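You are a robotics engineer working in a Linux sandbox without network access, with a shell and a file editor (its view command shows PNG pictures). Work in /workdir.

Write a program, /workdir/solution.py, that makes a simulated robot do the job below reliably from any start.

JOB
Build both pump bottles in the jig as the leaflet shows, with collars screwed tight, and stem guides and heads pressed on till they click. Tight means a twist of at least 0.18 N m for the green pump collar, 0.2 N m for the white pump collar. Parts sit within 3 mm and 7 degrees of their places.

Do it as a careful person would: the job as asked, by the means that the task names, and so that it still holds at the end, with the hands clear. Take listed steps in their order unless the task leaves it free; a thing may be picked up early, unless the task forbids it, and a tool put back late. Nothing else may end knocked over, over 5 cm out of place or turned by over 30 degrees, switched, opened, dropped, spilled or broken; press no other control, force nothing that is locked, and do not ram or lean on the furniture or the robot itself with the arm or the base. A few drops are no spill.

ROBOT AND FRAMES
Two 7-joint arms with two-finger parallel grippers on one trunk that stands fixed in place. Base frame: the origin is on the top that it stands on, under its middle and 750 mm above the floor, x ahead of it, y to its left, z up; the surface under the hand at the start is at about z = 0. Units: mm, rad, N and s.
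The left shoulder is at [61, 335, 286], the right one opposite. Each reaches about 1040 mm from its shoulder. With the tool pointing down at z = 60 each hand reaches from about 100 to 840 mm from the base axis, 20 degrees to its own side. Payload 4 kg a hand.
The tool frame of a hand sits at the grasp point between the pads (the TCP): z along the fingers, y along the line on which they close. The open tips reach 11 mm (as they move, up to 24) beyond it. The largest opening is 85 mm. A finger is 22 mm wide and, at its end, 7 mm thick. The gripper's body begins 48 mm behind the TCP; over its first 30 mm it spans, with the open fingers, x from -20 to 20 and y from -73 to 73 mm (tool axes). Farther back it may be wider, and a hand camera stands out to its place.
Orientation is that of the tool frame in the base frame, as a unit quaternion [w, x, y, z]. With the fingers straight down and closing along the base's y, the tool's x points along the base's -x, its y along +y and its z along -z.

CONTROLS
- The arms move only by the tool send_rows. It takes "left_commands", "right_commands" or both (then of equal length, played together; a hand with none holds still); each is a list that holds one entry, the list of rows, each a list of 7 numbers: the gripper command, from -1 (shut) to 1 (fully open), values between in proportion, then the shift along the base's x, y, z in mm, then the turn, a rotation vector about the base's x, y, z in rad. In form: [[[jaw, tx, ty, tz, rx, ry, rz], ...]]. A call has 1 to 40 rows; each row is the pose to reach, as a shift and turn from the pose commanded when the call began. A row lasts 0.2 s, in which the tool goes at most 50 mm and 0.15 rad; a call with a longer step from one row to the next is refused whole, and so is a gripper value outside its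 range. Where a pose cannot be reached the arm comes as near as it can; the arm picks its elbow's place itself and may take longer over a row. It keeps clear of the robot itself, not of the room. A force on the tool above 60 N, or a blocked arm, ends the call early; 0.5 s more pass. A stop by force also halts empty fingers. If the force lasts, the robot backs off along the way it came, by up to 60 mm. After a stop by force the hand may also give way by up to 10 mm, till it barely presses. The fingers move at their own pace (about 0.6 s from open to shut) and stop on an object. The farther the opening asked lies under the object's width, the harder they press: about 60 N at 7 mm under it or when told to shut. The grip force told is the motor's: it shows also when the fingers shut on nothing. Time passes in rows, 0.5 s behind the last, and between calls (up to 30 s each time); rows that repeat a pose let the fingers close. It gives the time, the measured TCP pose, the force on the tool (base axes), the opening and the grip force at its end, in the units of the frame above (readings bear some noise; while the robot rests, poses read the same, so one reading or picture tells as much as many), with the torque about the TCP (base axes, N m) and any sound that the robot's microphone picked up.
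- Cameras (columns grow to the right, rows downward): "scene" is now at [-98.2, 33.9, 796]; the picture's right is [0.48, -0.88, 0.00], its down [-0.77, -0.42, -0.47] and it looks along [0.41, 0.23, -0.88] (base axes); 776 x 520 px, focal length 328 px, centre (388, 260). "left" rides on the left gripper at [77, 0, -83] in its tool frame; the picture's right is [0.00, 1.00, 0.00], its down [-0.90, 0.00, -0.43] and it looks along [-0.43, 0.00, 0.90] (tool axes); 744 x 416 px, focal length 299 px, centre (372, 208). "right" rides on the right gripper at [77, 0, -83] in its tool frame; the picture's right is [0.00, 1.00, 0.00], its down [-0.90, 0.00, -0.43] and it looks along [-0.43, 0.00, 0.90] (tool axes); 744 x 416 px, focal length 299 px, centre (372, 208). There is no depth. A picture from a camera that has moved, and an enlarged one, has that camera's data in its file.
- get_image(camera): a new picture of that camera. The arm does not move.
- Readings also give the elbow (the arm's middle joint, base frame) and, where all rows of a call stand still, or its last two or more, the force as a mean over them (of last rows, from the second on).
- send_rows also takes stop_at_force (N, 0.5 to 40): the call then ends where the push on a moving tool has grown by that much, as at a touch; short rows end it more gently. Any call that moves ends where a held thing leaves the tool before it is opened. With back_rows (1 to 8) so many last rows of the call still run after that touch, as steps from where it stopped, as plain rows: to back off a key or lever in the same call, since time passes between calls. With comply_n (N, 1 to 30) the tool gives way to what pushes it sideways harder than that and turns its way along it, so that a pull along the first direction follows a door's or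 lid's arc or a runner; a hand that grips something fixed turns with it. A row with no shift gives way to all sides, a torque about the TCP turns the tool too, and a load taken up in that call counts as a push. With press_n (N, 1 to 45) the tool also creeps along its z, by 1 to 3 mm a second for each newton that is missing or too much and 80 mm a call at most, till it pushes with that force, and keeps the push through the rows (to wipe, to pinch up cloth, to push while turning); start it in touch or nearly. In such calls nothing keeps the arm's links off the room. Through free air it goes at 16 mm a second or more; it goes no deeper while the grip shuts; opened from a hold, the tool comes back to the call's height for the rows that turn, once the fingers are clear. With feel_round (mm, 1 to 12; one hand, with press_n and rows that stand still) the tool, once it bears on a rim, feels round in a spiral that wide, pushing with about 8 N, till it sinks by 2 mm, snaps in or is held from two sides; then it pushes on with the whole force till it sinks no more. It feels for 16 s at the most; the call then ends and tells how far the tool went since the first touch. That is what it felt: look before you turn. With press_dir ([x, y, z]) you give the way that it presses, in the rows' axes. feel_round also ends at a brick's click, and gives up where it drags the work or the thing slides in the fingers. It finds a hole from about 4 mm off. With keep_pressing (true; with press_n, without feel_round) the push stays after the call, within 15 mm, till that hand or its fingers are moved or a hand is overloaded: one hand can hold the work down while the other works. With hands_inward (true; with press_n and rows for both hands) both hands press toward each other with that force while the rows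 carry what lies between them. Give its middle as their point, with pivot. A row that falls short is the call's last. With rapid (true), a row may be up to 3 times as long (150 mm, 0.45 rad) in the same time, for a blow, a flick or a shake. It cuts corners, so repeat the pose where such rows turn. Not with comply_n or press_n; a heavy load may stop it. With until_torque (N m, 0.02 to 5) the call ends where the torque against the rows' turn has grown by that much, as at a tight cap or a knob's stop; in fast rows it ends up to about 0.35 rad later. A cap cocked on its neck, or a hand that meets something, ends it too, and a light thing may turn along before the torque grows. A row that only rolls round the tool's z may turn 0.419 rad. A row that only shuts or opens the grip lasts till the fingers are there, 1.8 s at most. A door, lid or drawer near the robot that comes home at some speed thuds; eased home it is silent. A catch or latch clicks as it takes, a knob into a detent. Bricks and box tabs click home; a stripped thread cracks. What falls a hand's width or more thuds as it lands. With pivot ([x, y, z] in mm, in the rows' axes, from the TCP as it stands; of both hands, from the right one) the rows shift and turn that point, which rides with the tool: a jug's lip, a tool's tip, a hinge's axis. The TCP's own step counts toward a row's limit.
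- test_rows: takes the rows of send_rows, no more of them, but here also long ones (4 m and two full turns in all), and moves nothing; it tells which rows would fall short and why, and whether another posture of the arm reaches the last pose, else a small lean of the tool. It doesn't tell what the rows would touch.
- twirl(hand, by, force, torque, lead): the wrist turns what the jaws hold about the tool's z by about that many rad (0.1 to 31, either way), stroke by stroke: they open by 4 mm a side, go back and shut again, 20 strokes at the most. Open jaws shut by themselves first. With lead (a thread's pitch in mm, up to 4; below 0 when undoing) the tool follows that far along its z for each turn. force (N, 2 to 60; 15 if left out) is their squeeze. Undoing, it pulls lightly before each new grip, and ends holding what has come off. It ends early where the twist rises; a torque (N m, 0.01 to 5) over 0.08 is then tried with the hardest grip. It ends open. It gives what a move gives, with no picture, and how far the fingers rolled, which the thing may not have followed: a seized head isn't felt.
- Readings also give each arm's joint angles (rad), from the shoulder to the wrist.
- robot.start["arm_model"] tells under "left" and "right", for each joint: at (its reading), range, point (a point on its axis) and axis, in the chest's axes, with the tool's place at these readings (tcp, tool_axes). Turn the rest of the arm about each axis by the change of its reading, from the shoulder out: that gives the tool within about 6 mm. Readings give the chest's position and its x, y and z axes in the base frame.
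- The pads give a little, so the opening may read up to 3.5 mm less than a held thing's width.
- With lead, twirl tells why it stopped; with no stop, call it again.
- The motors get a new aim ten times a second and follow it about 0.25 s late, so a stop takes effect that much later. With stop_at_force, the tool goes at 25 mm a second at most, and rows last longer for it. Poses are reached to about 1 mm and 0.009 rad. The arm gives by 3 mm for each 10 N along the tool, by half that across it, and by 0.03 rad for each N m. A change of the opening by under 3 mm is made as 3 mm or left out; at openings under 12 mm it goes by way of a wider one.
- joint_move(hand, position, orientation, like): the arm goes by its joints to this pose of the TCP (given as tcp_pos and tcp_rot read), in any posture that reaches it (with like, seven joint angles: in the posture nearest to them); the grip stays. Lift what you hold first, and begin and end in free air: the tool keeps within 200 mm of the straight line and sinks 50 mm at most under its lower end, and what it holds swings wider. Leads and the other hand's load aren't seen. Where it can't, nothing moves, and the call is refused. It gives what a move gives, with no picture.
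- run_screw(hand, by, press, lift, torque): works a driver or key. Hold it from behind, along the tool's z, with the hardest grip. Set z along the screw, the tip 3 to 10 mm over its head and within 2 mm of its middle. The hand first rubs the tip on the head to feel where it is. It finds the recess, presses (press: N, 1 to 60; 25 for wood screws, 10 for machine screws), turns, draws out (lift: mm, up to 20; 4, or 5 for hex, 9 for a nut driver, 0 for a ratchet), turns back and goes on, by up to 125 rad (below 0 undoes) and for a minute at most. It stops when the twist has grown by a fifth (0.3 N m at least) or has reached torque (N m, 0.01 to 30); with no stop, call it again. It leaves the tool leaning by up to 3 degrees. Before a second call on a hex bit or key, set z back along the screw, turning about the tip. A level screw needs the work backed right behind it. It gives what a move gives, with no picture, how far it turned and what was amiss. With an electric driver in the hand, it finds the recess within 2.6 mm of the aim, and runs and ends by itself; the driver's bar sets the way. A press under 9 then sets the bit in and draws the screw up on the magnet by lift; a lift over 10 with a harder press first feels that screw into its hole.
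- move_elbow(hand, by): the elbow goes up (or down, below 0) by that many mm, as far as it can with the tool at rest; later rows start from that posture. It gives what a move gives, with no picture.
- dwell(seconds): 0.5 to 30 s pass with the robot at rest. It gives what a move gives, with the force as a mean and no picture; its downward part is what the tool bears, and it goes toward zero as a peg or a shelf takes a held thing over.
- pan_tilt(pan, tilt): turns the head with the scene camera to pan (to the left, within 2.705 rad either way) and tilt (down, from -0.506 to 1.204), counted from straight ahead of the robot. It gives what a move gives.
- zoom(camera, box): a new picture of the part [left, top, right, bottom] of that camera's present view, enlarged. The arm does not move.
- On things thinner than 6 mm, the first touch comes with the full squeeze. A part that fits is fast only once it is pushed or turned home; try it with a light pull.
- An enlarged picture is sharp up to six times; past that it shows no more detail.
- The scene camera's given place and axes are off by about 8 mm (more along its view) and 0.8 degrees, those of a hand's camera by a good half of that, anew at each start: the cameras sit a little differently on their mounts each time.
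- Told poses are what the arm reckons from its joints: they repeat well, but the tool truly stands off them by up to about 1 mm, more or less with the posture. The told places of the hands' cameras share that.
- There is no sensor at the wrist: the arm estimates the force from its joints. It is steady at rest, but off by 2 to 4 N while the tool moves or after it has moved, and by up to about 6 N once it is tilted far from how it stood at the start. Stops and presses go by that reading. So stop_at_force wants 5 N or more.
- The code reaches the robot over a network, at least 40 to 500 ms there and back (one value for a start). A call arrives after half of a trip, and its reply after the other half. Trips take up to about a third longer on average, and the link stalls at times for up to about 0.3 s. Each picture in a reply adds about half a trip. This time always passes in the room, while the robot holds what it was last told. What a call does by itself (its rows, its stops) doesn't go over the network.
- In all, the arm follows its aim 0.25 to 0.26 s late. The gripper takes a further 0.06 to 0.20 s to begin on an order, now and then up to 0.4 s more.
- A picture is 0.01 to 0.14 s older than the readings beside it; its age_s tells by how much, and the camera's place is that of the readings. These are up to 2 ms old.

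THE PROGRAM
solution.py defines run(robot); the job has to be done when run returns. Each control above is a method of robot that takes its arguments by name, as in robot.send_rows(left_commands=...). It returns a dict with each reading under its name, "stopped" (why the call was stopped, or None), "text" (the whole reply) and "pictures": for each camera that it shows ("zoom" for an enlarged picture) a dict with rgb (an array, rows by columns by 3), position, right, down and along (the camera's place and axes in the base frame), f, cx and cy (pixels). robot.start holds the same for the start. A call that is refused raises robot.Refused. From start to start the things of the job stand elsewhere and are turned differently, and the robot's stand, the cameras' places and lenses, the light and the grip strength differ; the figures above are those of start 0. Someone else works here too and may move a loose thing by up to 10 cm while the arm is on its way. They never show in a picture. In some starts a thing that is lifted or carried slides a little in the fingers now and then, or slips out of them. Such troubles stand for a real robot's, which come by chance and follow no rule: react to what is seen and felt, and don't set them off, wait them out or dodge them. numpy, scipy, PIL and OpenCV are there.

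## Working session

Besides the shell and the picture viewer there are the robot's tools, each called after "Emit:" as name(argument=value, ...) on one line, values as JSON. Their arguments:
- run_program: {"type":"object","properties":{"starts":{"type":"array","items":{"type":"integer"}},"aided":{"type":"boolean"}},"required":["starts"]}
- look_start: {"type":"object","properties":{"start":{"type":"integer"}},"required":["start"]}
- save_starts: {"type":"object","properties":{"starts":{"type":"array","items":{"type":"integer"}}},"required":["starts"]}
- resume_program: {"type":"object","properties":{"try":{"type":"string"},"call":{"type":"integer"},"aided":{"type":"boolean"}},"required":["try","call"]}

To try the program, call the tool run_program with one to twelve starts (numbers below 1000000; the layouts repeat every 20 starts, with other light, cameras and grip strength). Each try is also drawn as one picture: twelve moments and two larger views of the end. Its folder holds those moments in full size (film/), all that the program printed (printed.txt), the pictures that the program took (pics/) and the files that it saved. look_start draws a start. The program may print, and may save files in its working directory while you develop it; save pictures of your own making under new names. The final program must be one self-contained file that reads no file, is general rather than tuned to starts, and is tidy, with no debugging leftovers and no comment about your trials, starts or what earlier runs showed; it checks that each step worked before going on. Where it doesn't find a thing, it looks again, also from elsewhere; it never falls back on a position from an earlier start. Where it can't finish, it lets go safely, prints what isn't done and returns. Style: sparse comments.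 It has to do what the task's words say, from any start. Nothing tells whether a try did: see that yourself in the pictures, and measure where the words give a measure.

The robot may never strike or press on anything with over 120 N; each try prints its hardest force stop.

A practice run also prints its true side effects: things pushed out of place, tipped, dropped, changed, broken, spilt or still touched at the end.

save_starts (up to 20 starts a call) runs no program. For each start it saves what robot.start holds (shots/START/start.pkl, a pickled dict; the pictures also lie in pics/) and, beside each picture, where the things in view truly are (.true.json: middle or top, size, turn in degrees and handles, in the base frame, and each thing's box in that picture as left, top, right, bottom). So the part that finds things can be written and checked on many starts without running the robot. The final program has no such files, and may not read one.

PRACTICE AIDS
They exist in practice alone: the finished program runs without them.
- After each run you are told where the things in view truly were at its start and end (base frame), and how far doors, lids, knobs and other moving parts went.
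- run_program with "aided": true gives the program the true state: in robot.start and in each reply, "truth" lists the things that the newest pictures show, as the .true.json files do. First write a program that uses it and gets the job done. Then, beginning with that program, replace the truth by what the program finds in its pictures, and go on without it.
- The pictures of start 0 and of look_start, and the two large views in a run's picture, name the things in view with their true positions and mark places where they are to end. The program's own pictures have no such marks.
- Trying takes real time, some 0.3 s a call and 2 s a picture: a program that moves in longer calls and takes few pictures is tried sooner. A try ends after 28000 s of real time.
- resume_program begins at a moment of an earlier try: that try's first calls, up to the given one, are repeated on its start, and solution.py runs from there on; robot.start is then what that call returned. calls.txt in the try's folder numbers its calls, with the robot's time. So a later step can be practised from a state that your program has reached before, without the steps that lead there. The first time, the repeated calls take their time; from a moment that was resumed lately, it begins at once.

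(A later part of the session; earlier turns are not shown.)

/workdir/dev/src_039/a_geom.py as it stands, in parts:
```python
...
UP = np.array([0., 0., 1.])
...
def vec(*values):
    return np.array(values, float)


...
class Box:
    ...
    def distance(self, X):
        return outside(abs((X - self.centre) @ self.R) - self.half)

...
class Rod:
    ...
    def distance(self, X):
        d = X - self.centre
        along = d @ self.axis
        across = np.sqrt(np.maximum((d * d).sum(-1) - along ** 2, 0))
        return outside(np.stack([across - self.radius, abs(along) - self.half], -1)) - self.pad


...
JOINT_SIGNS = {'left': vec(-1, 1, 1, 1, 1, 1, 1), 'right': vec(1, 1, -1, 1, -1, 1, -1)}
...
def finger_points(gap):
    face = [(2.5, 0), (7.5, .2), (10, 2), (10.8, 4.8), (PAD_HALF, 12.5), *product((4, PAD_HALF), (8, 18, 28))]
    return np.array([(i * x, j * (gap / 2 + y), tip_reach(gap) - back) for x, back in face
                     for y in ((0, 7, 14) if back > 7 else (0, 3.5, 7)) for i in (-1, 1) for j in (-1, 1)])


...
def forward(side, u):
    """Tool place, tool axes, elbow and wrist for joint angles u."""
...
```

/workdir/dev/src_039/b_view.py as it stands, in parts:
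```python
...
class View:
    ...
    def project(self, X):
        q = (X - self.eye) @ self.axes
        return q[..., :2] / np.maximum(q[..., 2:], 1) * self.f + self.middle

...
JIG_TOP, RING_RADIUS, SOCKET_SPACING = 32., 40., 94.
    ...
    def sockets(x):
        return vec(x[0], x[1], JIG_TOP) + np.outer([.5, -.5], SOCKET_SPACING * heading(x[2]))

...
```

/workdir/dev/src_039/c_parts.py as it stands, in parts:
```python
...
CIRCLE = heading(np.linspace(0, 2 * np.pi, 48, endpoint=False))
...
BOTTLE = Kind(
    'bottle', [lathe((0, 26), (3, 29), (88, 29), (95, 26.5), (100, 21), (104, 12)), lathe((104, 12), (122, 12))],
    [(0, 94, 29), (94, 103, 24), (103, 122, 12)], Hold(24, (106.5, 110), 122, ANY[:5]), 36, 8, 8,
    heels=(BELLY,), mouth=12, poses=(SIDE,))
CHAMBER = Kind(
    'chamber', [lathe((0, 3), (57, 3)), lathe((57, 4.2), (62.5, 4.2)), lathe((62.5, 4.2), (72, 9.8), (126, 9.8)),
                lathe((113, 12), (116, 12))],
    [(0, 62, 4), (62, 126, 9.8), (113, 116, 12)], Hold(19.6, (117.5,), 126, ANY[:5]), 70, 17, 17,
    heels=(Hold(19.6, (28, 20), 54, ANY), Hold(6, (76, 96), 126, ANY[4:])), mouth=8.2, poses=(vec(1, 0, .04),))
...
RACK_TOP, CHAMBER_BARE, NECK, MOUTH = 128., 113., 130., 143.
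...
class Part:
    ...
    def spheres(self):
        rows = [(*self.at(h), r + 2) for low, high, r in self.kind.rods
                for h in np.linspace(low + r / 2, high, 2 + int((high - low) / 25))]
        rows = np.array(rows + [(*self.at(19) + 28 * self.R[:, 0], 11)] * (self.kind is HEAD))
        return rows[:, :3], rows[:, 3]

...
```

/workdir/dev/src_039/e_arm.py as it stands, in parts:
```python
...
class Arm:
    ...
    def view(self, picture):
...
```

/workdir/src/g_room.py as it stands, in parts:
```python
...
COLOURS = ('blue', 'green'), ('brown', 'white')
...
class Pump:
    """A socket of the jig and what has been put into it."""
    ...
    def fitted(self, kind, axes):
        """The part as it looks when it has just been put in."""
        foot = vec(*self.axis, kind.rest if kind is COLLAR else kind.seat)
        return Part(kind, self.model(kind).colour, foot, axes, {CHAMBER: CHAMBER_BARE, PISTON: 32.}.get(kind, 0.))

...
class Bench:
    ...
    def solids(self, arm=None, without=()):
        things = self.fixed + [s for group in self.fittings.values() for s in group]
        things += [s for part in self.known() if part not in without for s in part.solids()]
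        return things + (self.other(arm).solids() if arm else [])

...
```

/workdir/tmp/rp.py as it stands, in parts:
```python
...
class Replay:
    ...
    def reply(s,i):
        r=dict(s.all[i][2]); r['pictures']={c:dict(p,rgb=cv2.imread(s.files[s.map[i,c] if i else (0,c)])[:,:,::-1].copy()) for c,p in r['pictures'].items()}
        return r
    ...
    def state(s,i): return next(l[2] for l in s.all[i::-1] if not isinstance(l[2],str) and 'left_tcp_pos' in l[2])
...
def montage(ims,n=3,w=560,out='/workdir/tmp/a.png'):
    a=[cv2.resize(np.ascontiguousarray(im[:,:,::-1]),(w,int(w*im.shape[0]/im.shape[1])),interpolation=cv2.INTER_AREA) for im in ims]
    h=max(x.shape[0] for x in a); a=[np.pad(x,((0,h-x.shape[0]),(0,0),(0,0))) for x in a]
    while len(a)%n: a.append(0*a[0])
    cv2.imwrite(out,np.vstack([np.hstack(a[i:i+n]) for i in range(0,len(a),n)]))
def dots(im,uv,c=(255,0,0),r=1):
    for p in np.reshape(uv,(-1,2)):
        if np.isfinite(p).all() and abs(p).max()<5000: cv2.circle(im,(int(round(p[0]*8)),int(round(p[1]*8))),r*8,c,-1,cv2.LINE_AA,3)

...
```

View /workdir/tmp/a.png

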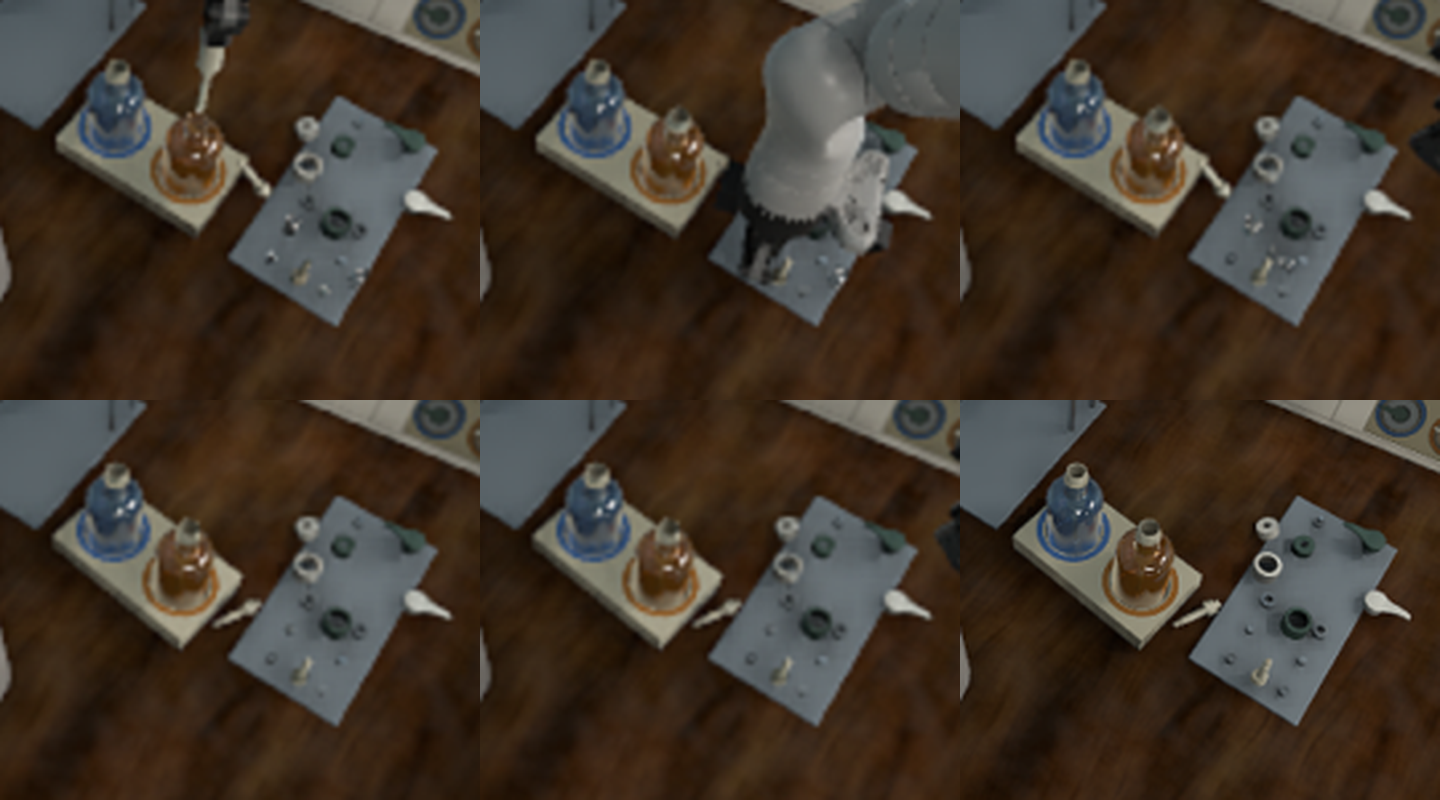

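```bash
cd /workdir && cat src/e_arm.py
```

```text
# ---------------------------------------------------------------- one arm and its camera

CAMERA_PLACE = vec(76.5, 0, -83)
TOOL_DOWN = np.diag([-1., 1., -1.])
PARKED = vec(0, -.42, 0, 1.35, 0, .95, 0)
SWIVELS = 0., -.45, .45
ALL_ROUND = np.arange(16) * np.pi / 8


class Arm:
    """One hand; p and R are the pose that it is commanded to."""

    def __init__(self, robot, side, readings):
        self.robot, self.side, self.readings = robot, side, readings
        self.opening, self.failed = self.gap, []
        self.held, self.hold, self.grip_height = None, None, 0.
        self.resync()
        picture = robot.start['pictures'][side]
        self.mount = self.R.T @ View(picture).axes
        self.lens = picture['f'], vec(picture['cx'], picture['cy'])
        self.correction, self.cast = np.zeros(6), np.zeros(3)
        self.first_view, self.first_gap = self.view(picture), self.gap

    @property
    def gap(self):
        return float(self.read('finger_gap'))

    def read(self, name):
        return np.array(self.readings[f'{self.side}_{name}'], float)

    def joints(self):
        return self.read('joint angles') * JOINT_SIGNS[self.side]

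    def measured(self):
        return self.read('tcp_pos'), Rotation.from_quat(np.roll(self.read('tcp_rot'), -1)).as_matrix()

    def resync(self):
        self.p, self.R = self.measured()

    def call(self, control, **arguments):
        reply = getattr(self.robot, control)(**arguments)
        self.readings.update(reply)
        return reply

    def rows(self, steps, **options):
        """Sends rows of shift and turn; returns the reply."""
        jaw = float(np.clip(self.opening / 42.5 - 1, -1, 1))
        reply = self.call('send_rows', **{self.side + '_commands': [[[jaw, *map(float, s)] for s in steps]]}, **options)
        if reply['stopped'] or 'press_n' in options:
            self.resync()
        else:
            self.p, self.R = self.p + steps[-1][:3], turn(steps[-1][3:]) @ self.R
        return reply

    def line(self, p, R=None, step=40., **options):
        """Goes straight to a pose; returns why it stopped short, if it did."""
        change = np.r_[p - self.p, np.zeros(3) if R is None else rotvec(R @ self.R.T)]
        count = int(np.clip(np.ceil(max(norm(change[:3]) / step, norm(change[3:]) / .12)), 1, 39))
        return self.rows(np.outer(np.minimum(np.arange(1, count + 2) / count, 1), change), **options)['stopped']

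    def move(self, p, R=None):
        """Goes straight through free air; after a touch, it may take a second go to get there."""
        for _ in range(2):
            stopped = self.line(p, R, 30.)
            if not stopped and norm(self.read('tcp_pos') - p) < 6:
                return
            self.resync()
            if stopped or norm(self.read('ft_force')) > 10:
                break
        raise Trouble(f"the {self.side} hand did not get through ({stopped or 'it fell short'})")

    def touch(self, p, step):
        """Goes straight on, slowly, till it meets something; returns whether it did."""
        start, R, way = self.p, self.R, unit(p - self.p)
        if not self.line(p, step=step, stop_at_force=7):
            return False
        self.p, self.R = start + way * ((self.p - start) @ way), R
        return True

    def wobble(self, point):
        """Presses lightly while the tool rocks round a point."""
        turns, lever = np.r_[.06 * heading(np.arange(9) * np.pi / 3), np.zeros((2, 3))], point - self.p
        self.rows(np.c_[lever - turn(turns) @ lever, turns], press_n=6, press_dir=[0, 0, -1])

    def grip(self, opening):
        self.opening = opening
        self.rows(np.zeros((2, 6)))

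    def ease(self):
        """Rises till the hand bears on nothing."""
        for _ in range(5):
            push = self.read('ft_force')[2]
            if push < 4:
                break
            self.line(self.p + .3 * push * UP)

    def clasp(self, part, hold):
        """Shuts the fingers on a part, which squares it between them."""
        self.grip(hold.width - 8.5 if hold is BELLY else 0)
        p, R = self.measured()
        held = part.carried(-R.T @ p, R.T)
        squared = rotvec(swing(held.R[:, 2], unit(held.R[:, 2] * vec(1, 0, 1))))
        self.held, self.hold = moved(held, np.r_[0, -held.middle()[1], 0, squared]), hold
        self.grip_height = self.grasp()[0][2]
        note('   gap', self.gap, self.read('grasp_force'), held.middle())  #dbg

    def holds(self):
        return self.held is not None and abs(self.gap - self.hold.width) < 3.5

    def holding(self):
        """The held part where it is now."""
        if not self.holds():
            raise Trouble(f'the {self.held} is not between the fingers')
        return self.held.carried(*self.measured())

    def grasp(self):
        """The tool's place and axes in the held part's frame."""
        return -self.held.R.T @ self.held.foot, self.held.R.T

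    def pose_for(self, foot, axes):
        """The tool's pose that gives the held part this foot and these axes; a round part keeps its roll."""
        R = axes @ self.held.R.T if self.held.kind is HEAD else swing(self.R @ self.held.R[:, 2], axes[:, 2]) @ self.R
        return foot - R @ self.held.foot, R

    def release(self):
        """Lets go of the held part and returns it."""
        self.ease()
        part, self.held = self.holding(), None
        self.grip(self.hold.width + 10)
        return part

    def jump(self, p, R, u):
        """Goes by the joints, to the posture nearest to u."""
        quaternion = np.roll(Rotation.from_matrix(R).as_quat(), 1)
        reply = self.call('joint_move', hand=self.side, position=p.tolist(), orientation=quaternion.tolist(),
                          like=(u * JOINT_SIGNS[self.side]).tolist())
        self.p, self.R = p, R
        if reply['stopped']:
            self.resync()
            raise Trouble(f"the {self.side} arm was stopped on its way ({reply['stopped']})")

    def look(self, X):
        """An enlarged picture that takes in the points X."""
        f, middle = self.lens
        q = (X - self.p - self.R @ CAMERA_PLACE) @ self.R @ self.mount
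        uv = np.clip(q[:, :2] / np.maximum(q[:, 2:], 1) * f + middle, 0, 2 * middle)
        half = middle * np.clip((np.ptp(uv, axis=0) / 2 / middle).max(), 1 / 6, 1)
        centre = np.clip((uv.min(0) + uv.max(0)) / 2, half, 2 * middle - half)
        reply = self.call('zoom', camera=self.side, box=np.r_[centre - half, centre + half].tolist())
        return self.view(reply['pictures']['zoom'])

    def view(self, picture):
        view = View(picture, cast=self.cast)
        p, R = self.read('tcp_pos'), view.axes @ self.mount.T
        view.hand, view.told = (p, R), (p + R @ CAMERA_PLACE, view.axes)
        view.screens = finger_boxes(p, R, self.gap)
        view.correct(self.correction)
        view.index = len(self.robot.log) - 1  #dbg
        return view

    def spheres(self, p, R, elbow, wrist, gap, load=None):
        """The hand, the arm and a load as spheres, for each pose."""
        hand, radii = hand_spheres(gap)
        if load:
            hand, radii = (np.concatenate(pair) for pair in zip((hand, radii), load.spheres()))
        links, link_radii = arm_spheres(self.side, elbow, wrist)
        return np.concatenate([p[..., None, :] + hand @ R.swapaxes(-1, -2), links], -2), np.r_[radii, link_radii]

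    def solids(self):
        wrist = self.p - HAND * self.R[:, 2]
        X, radii = self.spheres(self.p, self.R, self.read('elbow'), wrist, self.gap, self.held)
        return [ball(x, r + 10) for x, r in zip(X, radii)] + [ball(self.p, self.gap / 2 + 25)]

    def postures(self, p, R, gap, solids, swivels=SWIVELS):
        """For each swivel and pose: joint angles, the margin to the arm's limits and the room round hand and arm."""
        results = []
        for swivel in swivels:
            u, margin = inverse(self.side, p, R, swivel)
            room = np.full(len(p), -1.)
            ok = margin > 0
            if ok.any():
                room[ok] = clearance(*self.spheres(*forward(self.side, u[ok]), gap), solids)
            results.append((u, margin, room))
        return [np.array(column) for column in zip(*results)]

    def all_paths(self, stops, R, gap, solids, swivels=SWIVELS):
        """For each swivel and each straight path through stops (count, n, 3): the postures along it, and its cost."""
        stops = np.concatenate([stops[:1]] + [[(a + b) / 2, b] for a, b in zip(stops, stops[1:])])
        shape = len(swivels), *stops.shape[:2]
        u, margin, room = self.postures(stops.reshape(-1, 3), np.tile(R, (len(stops), 1, 1)), gap, solids, swivels)
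        u, margin, room = u.reshape(*shape, 7), margin.reshape(shape).min(1), room.reshape(shape).min(1)
        cramped = sum(np.maximum(125 - norm(stops[0, :, :2] - shoulder[:2]), 0) for shoulder in SHOULDER.values()) / 5
        return u, (awkwardness(u).max(1) + .5 * np.abs(swivels)[:, None] + np.maximum(20 - margin, 0) / 10
                   + tightness(room) + cramped + 99 * ((margin < 2) | (abs(np.diff(u, axis=1)).max((1, 3)) > .9)))

    def paths(self, stops, R, gap, solids):
        """The best first posture for each path, and its cost."""
        u, cost = self.all_paths(stops, R, gap, solids)
        return u[cost.argmin(0), 0, np.arange(len(R))], cost.min(0)

    def room_on_way(self, stops, solids):
        """By how much the swings through these postures are roomier than they need be."""
        u = np.concatenate([a + np.linspace(0, 1, 25)[:, None] * (b - a) for a, b in zip(stops, stops[1:])])
        p, R, elbow, wrist = forward(self.side, u)
        tips = p[:, None] + finger_points(self.gap) @ R.swapaxes(-1, -2)
        room = np.minimum(clearance(*self.spheres(p, R, elbow, wrist, self.gap, self.held), solids),
                          clearance(tips, 5, solids))
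        return room.min() - min(14, room[0] - 2, max(room[-1], -6) - 2)

    def routes(self, start, end, solids):
        """The free ways between two postures, as lists of postures to pass; the direct one first."""
        def toward_park(u, share):
            return u + share * (np.r_[PARKED[:6], u[6]] - u)
        middle = (start + end) / 2
        spreads = np.outer(np.linspace(.05, .5, 150), [1, 1, 0, 1, 0, 1, 0])
        detours = np.random.default_rng(0).normal(size=spreads.shape) * spreads
        ways = [[]] + [[u] for u in middle + detours if .4 < u[3] < 2.4 and abs(u[5]) < 1.9]
        ways += [[toward_park(start, share), toward_park(end, share)] for share in (.15, .3, .6)]
        ways += [[toward_park(middle, 1)]]
        narrow = []
        for way in ways:
            room = self.room_on_way([start, *way, end], solids)
            if room >= 0:
                yield way
            elif room > -10:
                narrow.append((room, way))
        yield from (way for _, way in sorted(narrow, key=lambda pair: -pair[0]))

    def travel(self, p, R, u, solids):
        """Goes by the joints to a pose; returns False if there is no way."""
        for _ in range(3):
            start = self.joints()
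            for way in islice(self.routes(start, u, solids), 12):
                try:
                    for via in way:
                        self.jump(*forward(self.side, via)[:2], via)
                    self.jump(p, R, u)
                    return True
                except self.robot.Refused as refusal:
                    note('refused', refusal)  #dbg
                    if abs(self.joints() - start).max() > .01:
                        break
            else:
                break
        return False

    def parked(self):
        return abs(self.joints() - PARKED)[:6].max() < .2

    def park(self, solids):
        u = np.r_[PARKED[:6], np.clip(self.joints()[6], -2, 2)]
        if self.parked() or self.travel(*forward(self.side, u)[:2], u, solids):
            return
        self.line(self.p + 80 * UP * (self.p[2] < 400))
        if not self.travel(*forward(self.side, u)[:2], u, solids):
            raise Trouble(f'the {self.side} arm cannot get out of the way')

    def vantage(self, target, distance, side, rolls, solids, slants=(2, 15, 28, 40)):
        """Brings the camera to look at a target from about the given side, with about one of the rolls."""
        azimuths = np.arange(12 if any(slants) else 1) * np.pi / 6
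        azimuth, slant, roll = grid(azimuths, np.radians(slants), ALL_ROUND).reshape(-1, 3).T
        out = heading(azimuth) * np.sin(slant)[:, None] + UP * np.cos(slant)[:, None]
        R = swing(UP, out) @ about(2, roll) @ np.diag([1., -1., -1.]) @ about(0, -.22) @ self.mount.T
        p = target + distance * out - R @ (CAMERA_PLACE + self.mount @ self.correction[:3])
        u, margin, room = self.postures(p, R, self.gap, solids)
        behind_trunk = (p - HAND * R[:, :, 2])[:, 0] < -40
        cost = (3 * norm(out - side) + abs(wrap(np.subtract.outer(roll, rolls))).min(1)
                + .15 * abs(u - self.joints()).max(-1) + awkwardness(u) + .3 * np.abs(SWIVELS)[:, None]
                + 99 * ((margin < 12) | (room < 15) | behind_trunk))
        for k, i in zip(*cheapest(cost, 30)):
            if self.travel(p[i], R[i], u[k, i], solids):
                return
        raise Trouble(f'the {self.side} camera cannot get a view')
```

```bash
cd /workdir && cat src/a_geom.py
```

```text
"""Builds both pump bottles in the jig, following the leaflet."""
import copy
from contextlib import suppress
from dataclasses import dataclass
from itertools import islice, product

import cv2
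import numpy as np
from scipy import ndimage
from scipy.optimize import least_squares
from scipy.spatial.distance import cdist
from scipy.spatial.transform import Rotation

UP = np.array([0., 0., 1.])


class Trouble(Exception):
    """A step did not go as planned."""


# ---------------------------------------------------------------- geometry

def vec(*values):
    return np.array(values, float)


def norm(v):
    return np.linalg.norm(v, axis=-1)


def unit(v):
    return v / np.maximum(norm(v), 1e-9)[..., None]


def heading(angle):
    return np.stack([np.cos(angle), np.sin(angle), 0 * np.asarray(angle)], -1)


def turn(rotvec):
    rotvec = np.asarray(rotvec, float)
    return Rotation.from_rotvec(rotvec.reshape(-1, 3)).as_matrix().reshape(rotvec.shape + (3,))


def about(axis, angle):
    return turn(np.asarray(angle, float)[..., None] * np.eye(3)[axis])


def rotvec(R):
    return Rotation.from_matrix(R).as_rotvec()


def swing(a, b):
    """The smallest turn that takes direction a to direction b."""
    cross = np.cross(a, b)
    return turn(unit(cross + 1e-7 * vec(1, 0, 0)) * np.arctan2(norm(cross), (a * b).sum(-1))[..., None])


def lean(axis):
    return np.arccos(np.clip(axis[..., 2], -1, 1))


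def wrap(angle):
    return (angle + np.pi) % (2 * np.pi) - np.pi


def grid(*axes):
    return np.stack(np.meshgrid(*axes, indexing='ij'), -1).astype(float)


def apply(R, v):
    return (R @ v[..., None])[..., 0]


def cheapest(cost, count):
    """Indices of the lowest costs; 99 and more means impossible."""
    order = np.argsort(cost, axis=None)[:count]
    return np.unravel_index(order[cost.flat[order] < 99], cost.shape)


def outside(q):
    return norm(np.maximum(q, 0)) + np.minimum(q.max(-1), 0)


class Box:
    def __init__(self, centre, R, half):
        self.centre, self.R, self.half = centre, R, vec(*half)
        self.size = norm(self.half)

    def distance(self, X):
        return outside(abs((X - self.centre) @ self.R) - self.half)

    def hides(self, eye, X):
        """Whether the box lies between the eye and each point."""
        start, ray = (eye - self.centre) @ self.R, (X - eye) @ self.R + 1e-9
        a, b = (-self.half - start) / ray, (self.half - start) / ray
        return np.maximum(np.minimum(a, b).max(-1), 0) < np.minimum(np.maximum(a, b).min(-1), 1)


class Rod:
    """A cylinder from a to b, grown all round by pad."""

    def __init__(self, a, b, radius, pad=0.):
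        self.centre, self.axis, self.half = (a + b) / 2, unit(b - a), norm(b - a) / 2
        self.radius, self.pad = radius, pad
        self.size = np.hypot(self.half, radius) + pad

    def distance(self, X):
        d = X - self.centre
        along = d @ self.axis
        across = np.sqrt(np.maximum((d * d).sum(-1) - along ** 2, 0))
        return outside(np.stack([across - self.radius, abs(along) - self.half], -1)) - self.pad


def ball(centre, radius):
    return Rod(centre, centre + UP / 1000, 0, radius)


def block(low, high):
    low, high = vec(*low), vec(*high)
    return Box((low + high) / 2, np.eye(3), (high - low) / 2)


def clearance(X, radii, solids, cap=25.):
    """Least distance of each set of spheres (..., n, 3) from the solids."""
    flat, r = X.reshape(-1, 3), np.broadcast_to(radii, X.shape[:-1]).ravel()
    least = np.full(len(flat), cap)
    square = (flat * flat).sum(1)
    for s in solids:
        near = np.flatnonzero(square - 2 * flat @ s.centre + s.centre @ s.centre < (s.size + r + cap) ** 2)
        least[near] = np.minimum(least[near], s.distance(flat[near]) - r[near])
    return least.reshape(X.shape[:-1]).min(-1)


def tightness(room):
    """The cost of passing so near to something; the margins may be used up where there is no other way."""
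    return np.maximum(14 - room, 0) / 8 + np.maximum(-room, 0) + 99 * (room < -5)


# ---------------------------------------------------------------- the arms' shape and reach

UPPER_ARM, FOREARM, HAND = 420.8, 314.4, 309.5
SHOULDER = {'left': vec(60, 330, 285.8), 'right': vec(60, -330, 285.8)}
JOINT_SIGNS = {'left': vec(-1, 1, 1, 1, 1, 1, 1), 'right': vec(1, 1, -1, 1, -1, 1, -1)}
PAD_HALF = 11.


def tip_reach(gap):
    return np.sqrt(57.15 ** 2 - (gap / 2 - 5.85) ** 2) - 32.85


def finger_points(gap):
    face = [(2.5, 0), (7.5, .2), (10, 2), (10.8, 4.8), (PAD_HALF, 12.5), *product((4, PAD_HALF), (8, 18, 28))]
    return np.array([(i * x, j * (gap / 2 + y), tip_reach(gap) - back) for x, back in face
                     for y in ((0, 7, 14) if back > 7 else (0, 3.5, 7)) for i in (-1, 1) for j in (-1, 1)])


def hand_spheres(gap):
    """Centres in the tool frame and radii, margins included."""
    link, knuckle = vec(gap / 2 + 19, tip_reach(gap) - 48), vec(48 + gap / 12, -66 - gap / 5)
    paired = [(0, *link, 20), (0, *(link + knuckle) / 2, 21), (0, *knuckle, 23), (0, 12, -68, 25), (58, 22, -145, 31)]
    single = [(0, 0, -105, 44), (0, 0, -145, 44), (-41, 0, -92, 27), (-41, 0, -112, 27), (77, 0, -94, 30)]
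    single += [(0, 0, -z, 50) for z in (190, 230, 270, HAND)]
    rows = np.array(single + paired + [(x, -y, z, r) for x, y, z, r in paired])
    return rows[:, :3], rows[:, 3]


def arm_spheres(side, elbow, wrist):
    upper = [SHOULDER[side] + f * (elbow - SHOULDER[side]) for f in (.4, .6, .8, 1)]
    lower = [elbow + f * (wrist - elbow) for f in (.25, .5, .75)]
    return np.stack(upper + lower, -2), vec(55, 55, 60, 68, 58, 50, 50)


def forward(side, u):
    """Tool place, tool axes, elbow and wrist for joint angles u."""
    upper = about(2, u[..., 0]) @ about(1, u[..., 1])
    lower = upper @ about(2, u[..., 2]) @ about(1, u[..., 3])
    R = lower @ about(2, u[..., 4]) @ about(1, u[..., 5]) @ about(2, u[..., 6] - np.pi)
    elbow = SHOULDER[side] + UPPER_ARM * upper[..., 2]
    wrist = elbow + FOREARM * lower[..., 2]
    return wrist + HAND * R[..., 2], R, elbow, wrist


def inverse(side, p, R, swivel):
    """Joint angles with the elbow swung to the left by swivel, and the margin to the arm's limits in mm."""
    w = p - HAND * R[..., 2] - SHOULDER[side]
    d = norm(w)
    along = (d * d + UPPER_ARM ** 2 - FOREARM ** 2) / (2 * d)
    out = np.sqrt(np.maximum(UPPER_ARM ** 2 - along ** 2, 1))
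    left = unit(np.cross(UP, w))
    e = along[..., None] * unit(w) + out[..., None] * (np.cos(swivel) * np.cross(unit(w), left) + np.sin(swivel) * left)
    back = np.where((unit(e[..., :2]) * unit(w[..., :2])).sum(-1) < -.3, -1, 1)
    u1, u2 = np.arctan2(back * e[..., 1], back * e[..., 0]), back * lean(unit(e))
    upper = about(2, u1) @ about(1, u2)
    f = unit(apply(upper.swapaxes(-1, -2), w - e))
    u3, u4 = np.arctan2(f[..., 1], f[..., 0]), lean(f)
    M = (upper @ about(2, u3) @ about(1, u4)).swapaxes(-1, -2) @ R @ about(2, np.pi)
    flip = np.where(abs(np.arctan2(M[..., 1, 2], M[..., 0, 2])) > 2.2, -1, 1)
    u5, u6 = np.arctan2(flip * M[..., 1, 2], flip * M[..., 0, 2]), flip * lean(M[..., 2])
    u7 = np.arctan2(flip * M[..., 2, 1], -flip * M[..., 2, 0])
    u = np.stack([u1, u2, u3, u4, u5, u6, u7], -1)
    joints = (vec(2.6, 2.1, 2.6, 9, 2.6, 1.95, 2.9) - abs(u)).min(-1)
    return u, np.minimum.reduce([d - 246, 730 - d, 100 * joints, 100 * (abs(u6) - .2)])


def awkwardness(u):
    """Grows where the arm winds itself up or leans back over its shoulder."""
    return np.maximum(abs(u[..., [0, 2, 4]]) - vec(1.4, .9, 1.3), 0).sum(-1) + 2 * np.maximum(-u[..., 1], 0)


def finger_boxes(p, R, gap):
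    """What the fingers hide from their own camera."""
    tip = tip_reach(gap)
    blocks = [((gap / 2 + 3.5, tip - 20), (PAD_HALF + .4, 3.9, 20.4)), ((gap / 2 + 10, tip - 28), (PAD_HALF, 5, 22)),
              ((gap / 2 + 22, tip - 55), (17, 22, 22))]
    return [Box(p + R @ vec(0, side * y, z), R, half) for (y, z), half in blocks for side in (-1, 1)]
```

```bash
cd /workdir && cat > tmp/t554.py <<'E'
from tmp.rp import *
r=Replay('039_start554')
v=r.view(229)
arm=r.arms['right']
J=lambda i: np.array(r.state(i)['right_joint angles'])*JOINT_SIGNS['right']
pumps=[Pump(g,t,s) for (g,t),s in zip(COLOURS,r.sockets)]
sol=[]
for p in pumps:
    for k in (BOTTLE,CHAMBER): sol+=p.fitted(k,np.eye(3)).solids()
jig=[Box(r.sockets.mean(0)*vec(1,1,0)+UP*16,np.eye(3),(50.5,90.5,16))]
for a,b in ((216,217),(226,227),(227,228)):
    print(a,b,J(a),J(b),r.all[b][1].get('like'), r.all[b][2]['time']-r.all[a][2]['time'], r.all[b][2]['text'][:300].replace('\n',' | '))
    u=J(a)+np.linspace(0,1,13)[:,None]*(J(b)-J(a))
    p,R,e,w=forward('right',u)
    X,rad=arm.spheres(p,R,e,w,13)
    for i in range(len(u)):
        d=np.min([s.distance(X[i])-rad for s in sol+jig],0)
        tips=p[i]+finger_points(13)@R[i].T
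        print('   ',p[i],R[i][:,2],R[i][:,0],round(d.min(),1),d.argmin(),round(min(s.distance(tips).min() for s in sol+jig),1))
E
python3 -m tmp.t554
```

```text
216 217 [ 1.38  0.73 -0.    1.06 -0.2   1.24  1.04] [ 1.35  0.87 -0.55  1.01  0.31  1.59  2.71] [1.3558741804411418, 0.8888576025334075, 0.5621199698841768, 0.9955301506913083, -0.32866151105347835, 1.58756481188782, -2.7020411381608413] 5.899999999999977 time: 631.6 | left_tcp_pos: [435.4, 329.9, 764.0] | left_tcp_rot: [0.496, 0.437, 0.68, 0.318] | left_ft_force: [1.3, 1.2, 0.9] | left_wrist_torque: [-0.4, 0.03, -0.23] | left_finger_gap: 19.2 | left_grasp_force: 0.0 | left_joint angles: [-0.03, -0.419, -0.003, 1.346, -0.031, 0.955, -1.974] | left_elbow: [-111.0, 32
    [232.88 272.99 232.9 ] [ 0.21  0.09 -0.97] [0.9  0.37 0.22] 103.4 14 73.6
    [243.17 260.18 225.53] [ 0.19  0.04 -0.98] [0.96 0.2  0.2 ] 91.8 9 64.6
    [252.52 247.58 218.99] [ 0.18  0.   -0.98] [0.98 0.02 0.18] 82.4 9 58.9
    [260.98 235.29 213.26] [ 0.16 -0.03 -0.99] [ 0.97 -0.16  0.16] 75.2 9 48.4
    [268.61 223.38 208.29] [ 0.14 -0.07 -0.99] [ 0.93 -0.34  0.15] 69.8 9 41.4
    [275.47 211.9  204.05] [ 0.12 -0.1  -0.99] [ 0.85 -0.5   0.15] 65.8 9 36.3
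    [281.62 200.93 200.49] [ 0.09 -0.13 -0.99] [ 0.74 -0.65  0.16] 62.0 14 32.2
    [287.11 190.5  197.57] [ 0.07 -0.16 -0.99] [ 0.61 -0.77  0.17] 59.3 14 29.5
    [292.01 180.65 195.27] [ 0.04 -0.18 -0.98] [ 0.46 -0.87  0.18] 59.1 14 30.7
    [296.38 171.41 193.53] [ 0.02 -0.2  -0.98] [ 0.29 -0.94  0.2 ] 58.7 9 33.6
    [300.28 162.79 192.32] [-0.01 -0.22 -0.98] [ 0.12 -0.97  0.21] 58.4 9 37.7
    [303.76 154.82 191.61] [-0.03 -0.23 -0.97] [-0.06 -0.97  0.23] 58.4 9 42.3
    [306.88 147.49 191.36] [-0.06 -0.24 -0.97] [-0.23 -0.94  0.25] 58.9 9 46.2
226 227 [ 1.42  0.67 -0.61  1.43  0.27  1.39  2.67] [ 1.19  0.82 -0.28  1.36  0.7   1.52  1.73] [1.2071449959013376, 0.8362885903960308, 0.3035, 1.3524087378275247, -0.7176864626912927, 1.529554964786726, -1.721307567222376] 4.2000000000000455 time: 651.5 | left_tcp_pos: [435.4, 330.0, 764.0] | left_tcp_rot: [0.495, 0.437, 0.68, 0.318] | left_ft_force: [1.3, 1.3, 1.0] | left_wrist_torque: [-0.39, 0.0, -0.24] | left_finger_gap: 19.2 | left_grasp_force: 0.1 | left_joint angles: [-0.03, -0.419, -0.003, 1.346, -0.031, 0.955, -1.974] | left_elbow: [-111.0, 32
    [284.6   53.62 193.63] [-0.08 -0.23 -0.97] [-0.29 -0.92  0.25] 126.6 9 129.7
    [272.87  60.5  186.35] [-0.12 -0.22 -0.97] [-0.22 -0.94  0.25] 116.1 2 122.9
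    [261.08  67.4  179.76] [-0.17 -0.21 -0.96] [-0.14 -0.96  0.24] 106.4 2 115.7
    [249.28  74.31 173.9 ] [-0.22 -0.2  -0.96] [-0.06 -0.97  0.22] 98.3 2 106.8
    [237.49  81.27 168.79] [-0.27 -0.19 -0.95] [ 0.01 -0.98  0.19] 91.9 2 98.3
    [225.78  88.27 164.47] [-0.31 -0.17 -0.93] [ 0.08 -0.98  0.16] 87.4 2 92.0
    [214.19  95.33 160.95] [-0.36 -0.16 -0.92] [ 0.15 -0.98  0.11] 77.7 15 88.2
    [202.77 102.46 158.27] [-0.41 -0.14 -0.9 ] [ 0.21 -0.98  0.06] 68.5 16 87.0
    [191.57 109.66 156.43] [-0.45 -0.13 -0.88] [ 0.27 -0.96  0.  ] 58.6 16 88.1
    [180.65 116.93 155.45] [-0.5  -0.11 -0.86] [ 0.32 -0.95 -0.06] 50.8 16 90.8
    [170.08 124.29 155.35] [-0.54 -0.09 -0.83] [ 0.36 -0.92 -0.13] 45.4 16 94.8
    [159.9  131.72 156.12] [-0.59 -0.07 -0.81] [ 0.4  -0.89 -0.21] 43.0 16 100.2
    [150.17 139.23 157.78] [-0.63 -0.06 -0.78] [ 0.43 -0.86 -0.28] 43.5 16 104.4
227 228 [ 1.19  0.82 -0.28  1.36  0.7   1.52  1.73] [ 0.71  1.09 -0.    1.23  1.16  1.65  0.77] [0.7122211312841116, 1.0848396206246593, 4.9098122001704655e-17, 1.2292249193902136, -1.1613729253825853, 1.6413659380256118, -0.7706151344447522] 3.7999999999999545 time: 655.3 | left_tcp_pos: [435.4, 329.9, 764.1] | left_tcp_rot: [0.496, 0.437, 0.68, 0.318] | left_ft_force: [1.4, 1.3, 1.1] | left_wrist_torque: [-0.39, 0.02, -0.23] | left_finger_gap: 19.2 | left_grasp_force: 0.1 | left_joint angles: [-0.03, -0.419, -0.003, 1.346, -0.031, 0.955, -1.974] | left_elbow: [-111.0, 3
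    [150.17 139.23 157.78] [-0.63 -0.06 -0.78] [ 0.43 -0.86 -0.28] 43.5 16 104.4
    [153.09 146.07 156.99] [-0.67 -0.02 -0.74] [ 0.43 -0.83 -0.36] 36.4 16 98.4
    [156.91 153.04 156.91] [-0.7   0.02 -0.71] [ 0.42 -0.8  -0.44] 29.7 16 92.3
    [161.7  160.08 157.56] [-0.74  0.06 -0.67] [ 0.41 -0.76 -0.51] 23.7 16 86.1
    [167.53 167.11 158.92] [-0.77  0.1  -0.63] [ 0.39 -0.71 -0.59] 18.8 16 80.1
    [174.47 174.07 160.98] [-0.79  0.14 -0.59] [ 0.37 -0.66 -0.66] 15.7 16 73.7
    [182.57 180.86 163.73] [-0.82  0.19 -0.55] [ 0.35 -0.6  -0.72] 15.3 16 67.5
    [191.89 187.39 167.15] [-0.83  0.24 -0.5 ] [ 0.32 -0.53 -0.78] 17.6 16 60.9
    [202.47 193.56 171.2 ] [-0.84  0.28 -0.45] [ 0.3  -0.46 -0.84] 18.6 15 51.8
    [214.35 199.25 175.86] [-0.85  0.33 -0.4 ] [ 0.27 -0.38 -0.88] 22.1 15 43.6
    [227.55 204.35 181.09] [-0.85  0.38 -0.35] [ 0.25 -0.3  -0.92] 24.5 14 38.2
    [242.07 208.72 186.84] [-0.85  0.43 -0.3 ] [ 0.23 -0.21 -0.95] 29.6 14 37.7
    [257.93 212.24 193.07] [-0.84  0.48 -0.24] [ 0.21 -0.12 -0.97] 37.7 14 40.8
```

```bash
cd /workdir && cat > tmp/t554b.py <<'E'
from tmp.rp import *
r=Replay('039_start554')
ims=[]
for i in (208,215,218,221,229,231,250,252):
    v=r.view(i); im=r.reply(i)['pictures']['zoom']['rgb'].copy()
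    for s in r.sockets:
        dots(im,v.project(s*vec(1,1,0)+MOUTH*UP+11*CIRCLE),r=2)
        dots(im,v.project(s+RING_RADIUS*CIRCLE),(0,255,0),r=2)
    cv2.putText(im,str(i),(10,30),0,1,(255,255,0),2)
    ims.append(im)
montage(ims,3,520)
E
python3 -m tmp.t554b
```

```text
(no output)
```

View /workdir/tmp/a.png

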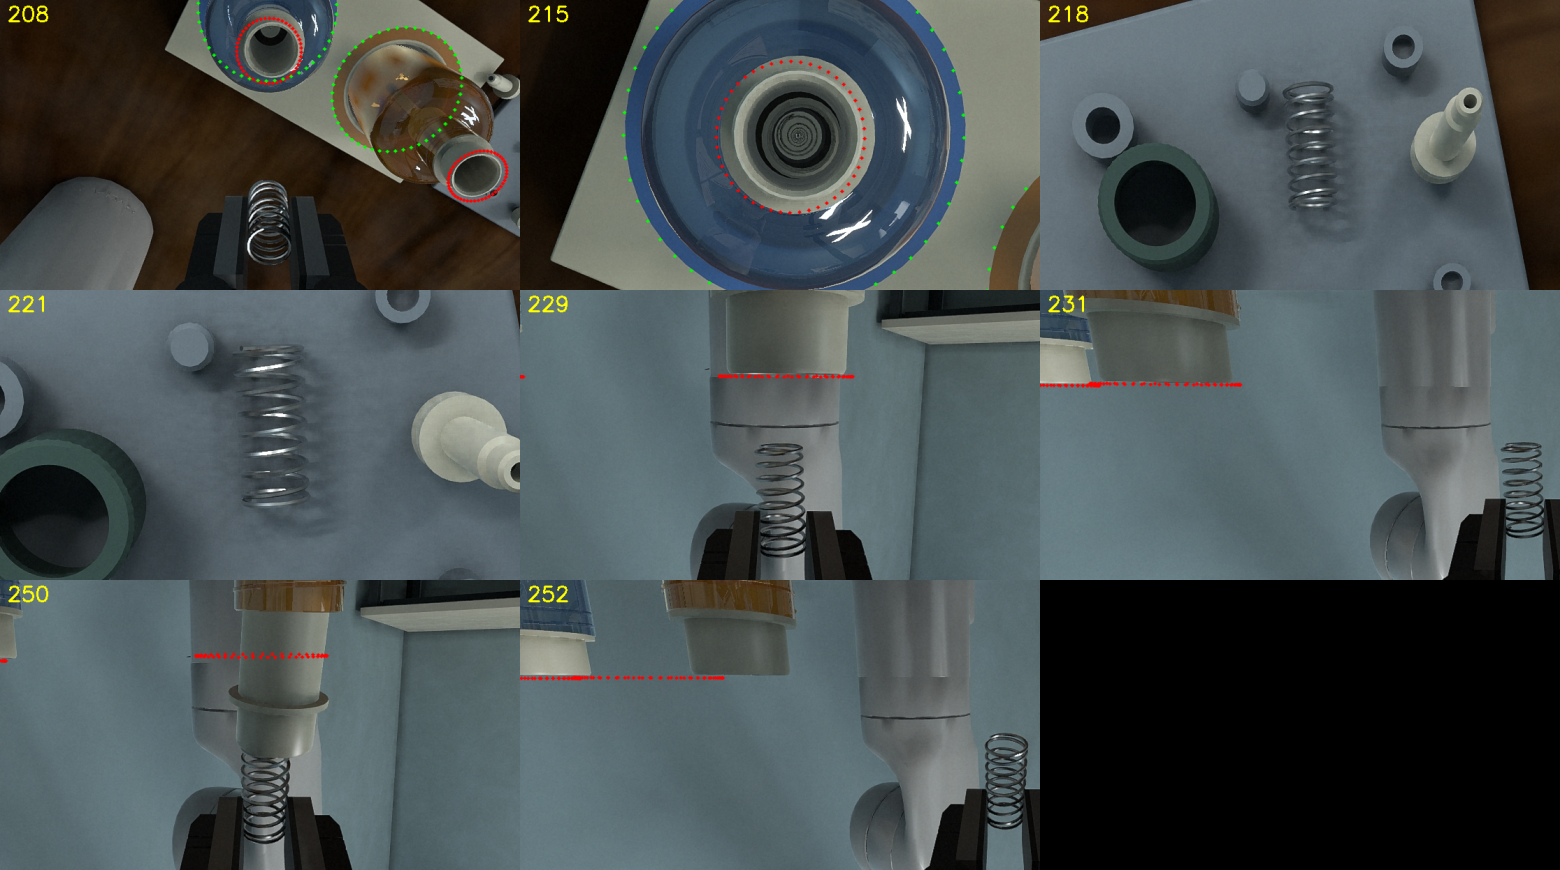

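```bash
cd /workdir && cat src/c_parts.py
```

```text
# ---------------------------------------------------------------- the parts

CIRCLE = heading(np.linspace(0, 2 * np.pi, 48, endpoint=False))


def lathe(*profile):
    """Points of a convex solid of revolution, from pairs of height and radius."""
    return np.concatenate([r * CIRCLE + z * UP for z, r in profile])


@dataclass
class Hold:
    """Where the fingers go on a part; heights count from the end that is away from the hand."""
    width: float
    levels: tuple       # how far down the fingers may come, the best first
    top: float          # how far up the part has that width
    slants: tuple       # of the hand against the part's axis


@dataclass(eq=False)
class Kind:
    """A shape in its own frame: the origin at its foot, z along its axis, x along a spout."""
    name: str
    pieces: list        # convex, for its outline
    rods: list          # from, to and radius, for keeping clear of it
    hold: Hold          # from the top, for putting it in
    entry: float        # its foot's height over the table where it may first touch the pump,
    rest: float         # where it is put down
    seat: float         # and where it ends
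    heels: tuple = ()   # holds from the foot, for turning it over
    mouth: float = 0.   # the radii of its openings, at the top and at the foot
    cavity: float = 0.
    poses: tuple = ()   # which way is up when it has fallen over

    def __post_init__(self):
        self.height, self.width = max(piece[:, 2].max() for piece in self.pieces), self.hold and self.hold.width


SPOUT_SECTIONS = (8, 8.3, 18.5, 21), (17, 5.3, 18, 21.5), (36.8, 2.5, 17.2, 20)
SPOUT = np.array([(x, side * y, z) for x, y, low, high in SPOUT_SECTIONS for side in (-1, 1) for z in (low, high)])
SPHERE = [(4.4 - 4.4 * np.cos(a), 4.4 * np.sin(a)) for a in np.linspace(.2, np.pi - .2, 9)]
SQUARE, ANY = (0, .2), (0, .25, .5, .8, 1.08, 1.32, 1.57)
SIDE = vec(1, 0, 0)
BELLY = Hold(58, (55, 70), 119, ANY)

BOTTLE = Kind(
    'bottle', [lathe((0, 26), (3, 29), (88, 29), (95, 26.5), (100, 21), (104, 12)), lathe((104, 12), (122, 12))],
    [(0, 94, 29), (94, 103, 24), (103, 122, 12)], Hold(24, (106.5, 110), 122, ANY[:5]), 36, 8, 8,
    heels=(BELLY,), mouth=12, poses=(SIDE,))
CHAMBER = Kind(
    'chamber', [lathe((0, 3), (57, 3)), lathe((57, 4.2), (62.5, 4.2)), lathe((62.5, 4.2), (72, 9.8), (126, 9.8)),
                lathe((113, 12), (116, 12))],
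    [(0, 62, 4), (62, 126, 9.8), (113, 116, 12)], Hold(19.6, (117.5,), 126, ANY[:5]), 70, 17, 17,
    heels=(Hold(19.6, (28, 20), 54, ANY), Hold(6, (76, 96), 126, ANY[4:])), mouth=8.2, poses=(vec(1, 0, .04),))
BALL = Kind(
    'ball', [lathe(*SPHERE)],
    [(0, 8.8, 4.4)], Hold(8.8, (2,), 8.8, (0, .3, .6)), 146, 84.6, 84.6)
SPRING = Kind(
    'spring', [lathe((.5, 6.8), (29.5, 6.8))],
    [(0, 30, 6.8)], Hold(13.6, (15, 18, 12, 8.5), 30, ANY), 146, 90, 90,
    poses=(SIDE,))
PISTON = Kind(
    'piston', [lathe((0, 4), (45, 4)), lathe((6, 7.8), (16.5, 7.8)), lathe((45, 3.2), (54, 3.2))],
    [(0, 54, 4), (6, 16.5, 7.8)], Hold(8, (31.5, 35, 26, 20), 45, ANY), 145, 114, 114,
    heels=(Hold(15.6, (32, 36), 48, ANY),), mouth=2, poses=(vec(1, 0, -.12),))
COLLAR = Kind(
    'collar', [lathe((0, 14.65), (17, 14.65), (18.5, 13.5))],
    [(0, 18.5, 14.6)], Hold(29.1, (6, 9.5), 17, SQUARE), 146, 121, 114.5,
    heels=(Hold(29.1, (10.5,), 18.5, ANY),), mouth=10.3, cavity=13, poses=(SIDE, -UP))
GUIDE = Kind(
    'guide', [lathe((0, 11.8), (11, 11.8), (12, 10.9))],
    [(0, 12, 11.8)], Hold(23.6, (4, 6), 11.5, SQUARE), 171, 135, 134,
    heels=(Hold(23.6, (6,), 12, ANY),), mouth=4.4, cavity=10, poses=(SIDE, -UP))
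HEAD = Kind(
    'head', [lathe((0, 5.4), (8.5, 5.4)), lathe((8.5, 10.8), (18, 10.8)), lathe((18.4, 12.2), (21, 11.1), (22, 6)),
             SPOUT[:8], SPOUT[4:]],
    [(0, 8.5, 5.4), (8.5, 22, 12)], Hold(24, (11, 14.5), 21, (*SQUARE, .4)), 171, 166, 159.5,
    heels=(Hold(10.8, (15,), 22, ANY),), cavity=3.1, poses=(vec(-.26, .95, .16), vec(-.26, -.95, .16), -UP))
SOCKET = Kind('socket', [lathe((0, RING_RADIUS))], [], None, 0, JIG_TOP, JIG_TOP)
ORDER = BOTTLE, CHAMBER, BALL, SPRING, PISTON, COLLAR, GUIDE, HEAD
RACK_TOP, CHAMBER_BARE, NECK, MOUTH = 128., 113., 130., 143.
BOARD_TOP, BALL_FOOT, HEAD_FOOT, CHAMBER_FOOT = 6., 13.1, 12., 15.


class Part:
    """A part, or a guess at one; its outline counts only from the height bare upward."""

    def __init__(self, kind, colour, foot=np.zeros(3), R=np.eye(3), bare=0.):
        self.kind, self.colour, self.foot, self.R, self.bare = kind, colour, foot, R, bare
        self.score = 0.

    def __str__(self):
        return self.kind.name if self.colour in ('cream', 'steel') else f'{self.colour} {self.kind.name}'

    def at(self, height):
        return self.foot + height * self.R[:, 2]

    def middle(self):
        return self.at((self.kind.height + self.bare) / 2)

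    def points(self):
        P = np.concatenate(self.kind.pieces)
        return self.foot + P[P[:, 2] >= self.bare] @ self.R.T

    def lowest(self):
        return self.foot[2] + (np.concatenate(self.kind.pieces) @ self.R[2]).min()

    def solids(self):
        rods = [Rod(self.at(low), self.at(high), r) for low, high, r in self.kind.rods]
        if self.kind is HEAD:
            rods.append(Rod(self.at(19), self.at(18) + 37 * self.R[:, 0], 4.5))
        return rods

    def spheres(self):
        rows = [(*self.at(h), r + 2) for low, high, r in self.kind.rods
                for h in np.linspace(low + r / 2, high, 2 + int((high - low) / 25))]
        rows = np.array(rows + [(*self.at(19) + 28 * self.R[:, 0], 11)] * (self.kind is HEAD))
        return rows[:, :3], rows[:, 3]

    def carried(self, p, R):
        """A copy, taken from the frame at p with axes R into the outer one."""
        return Part(self.kind, self.colour, p + R @ self.foot, R @ self.R)

    def flipped(self):
        return Part(self.kind, self.colour, self.at(self.kind.height), self.R @ about(0, np.pi))

    def settlings(self):
        """The turns that would bring it to each of the attitudes in which it rests on a level."""
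        roll = np.eye(3) if self.kind is HEAD else about(2, np.arctan2(self.R[2, 1], self.R[2, 0]))
        return rotvec(swing(unit(np.array([UP, *self.kind.poses])) @ (self.R @ roll).T, UP))

    def screens(self):
        """Boxes that stand for it where it hides something."""
        boxes = [Box(self.at((low + high) / 2), self.R, (.9 * r, .9 * r, (high - low) / 2))
                 for low, high, r in self.kind.rods]
        return boxes + ([Box(self.at(19) + 23 * self.R[:, 0], self.R, (14, 6, 3))] if self.kind is HEAD else [])

    def outline(self, view, screens=()):
        """Points on its visible outline, their pixels, outward normals, and which of them rim an opening."""
        clouds = [self.foot + piece @ self.R.T for piece in self.kind.pieces]
        above = (view.eye - self.foot) @ self.R[:, 2]
        if self.kind.mouth and above > self.kind.height + 30:
            clouds.append(self.at(self.kind.height) + self.kind.mouth * CIRCLE @ self.R.T)
        elif self.kind.cavity and above < -30:
            clouds.append(self.foot + self.kind.cavity * CIRCLE @ self.R.T)
        hulls = []
        for X in clouds:
            uv = view.project(X)
            order = cv2.convexHull(uv.astype(np.float32), returnPoints=False)[:, 0]
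            order = np.r_[order, order[0]]
            step = np.diff(uv[order], axis=0)
            hulls.append((X[order], uv[order], unit(step[:, ::-1] * vec(1, -1)), np.r_[0, np.cumsum(norm(step))]))
        scale, rows = view.scale(self.middle()), []
        spacing = scale * (1 + (self.kind.height - self.bare) / 50)
        for k, (X, uv, normals, run) in enumerate(hulls):
            at = np.arange(spacing / 2, run[-1], spacing)
            edge = np.searchsorted(run, at) - 1
            share = ((at - run[edge]) / np.diff(run)[edge])[:, None]
            points = X[edge] + share * (X[edge + 1] - X[edge])
            pixels, inner = view.project(points), k == len(self.kind.pieces)
            keep = (points - self.foot) @ self.R[:, 2] >= self.bare - .1
            for j, (_, corners, outward, _) in enumerate(hulls[:len(self.kind.pieces)]):
                if j != k and not inner:
                    keep &= (pixels @ outward.T - (corners[:-1] * outward).sum(1)).max(1) > .4 * scale
            rows.append((points[keep], pixels[keep], normals[edge][keep], np.full(keep.sum(), inner)))
        X, uv, n, inner = (np.concatenate(column) for column in zip(*rows))
        keep = view.shows(uv, 1.5 * scale)
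        beside, sight = X + .7 * n @ view.axes[:, :2].T, unit(self.middle() - view.eye)
        for screen in (*view.screens, *screens):
            if norm(np.cross(screen.centre - view.eye, sight)) < screen.size + self.kind.height / 2 + 30:
                keep &= ~screen.hides(view.eye, beside)
        return X[keep], uv[keep], n[keep], inner[keep]
```

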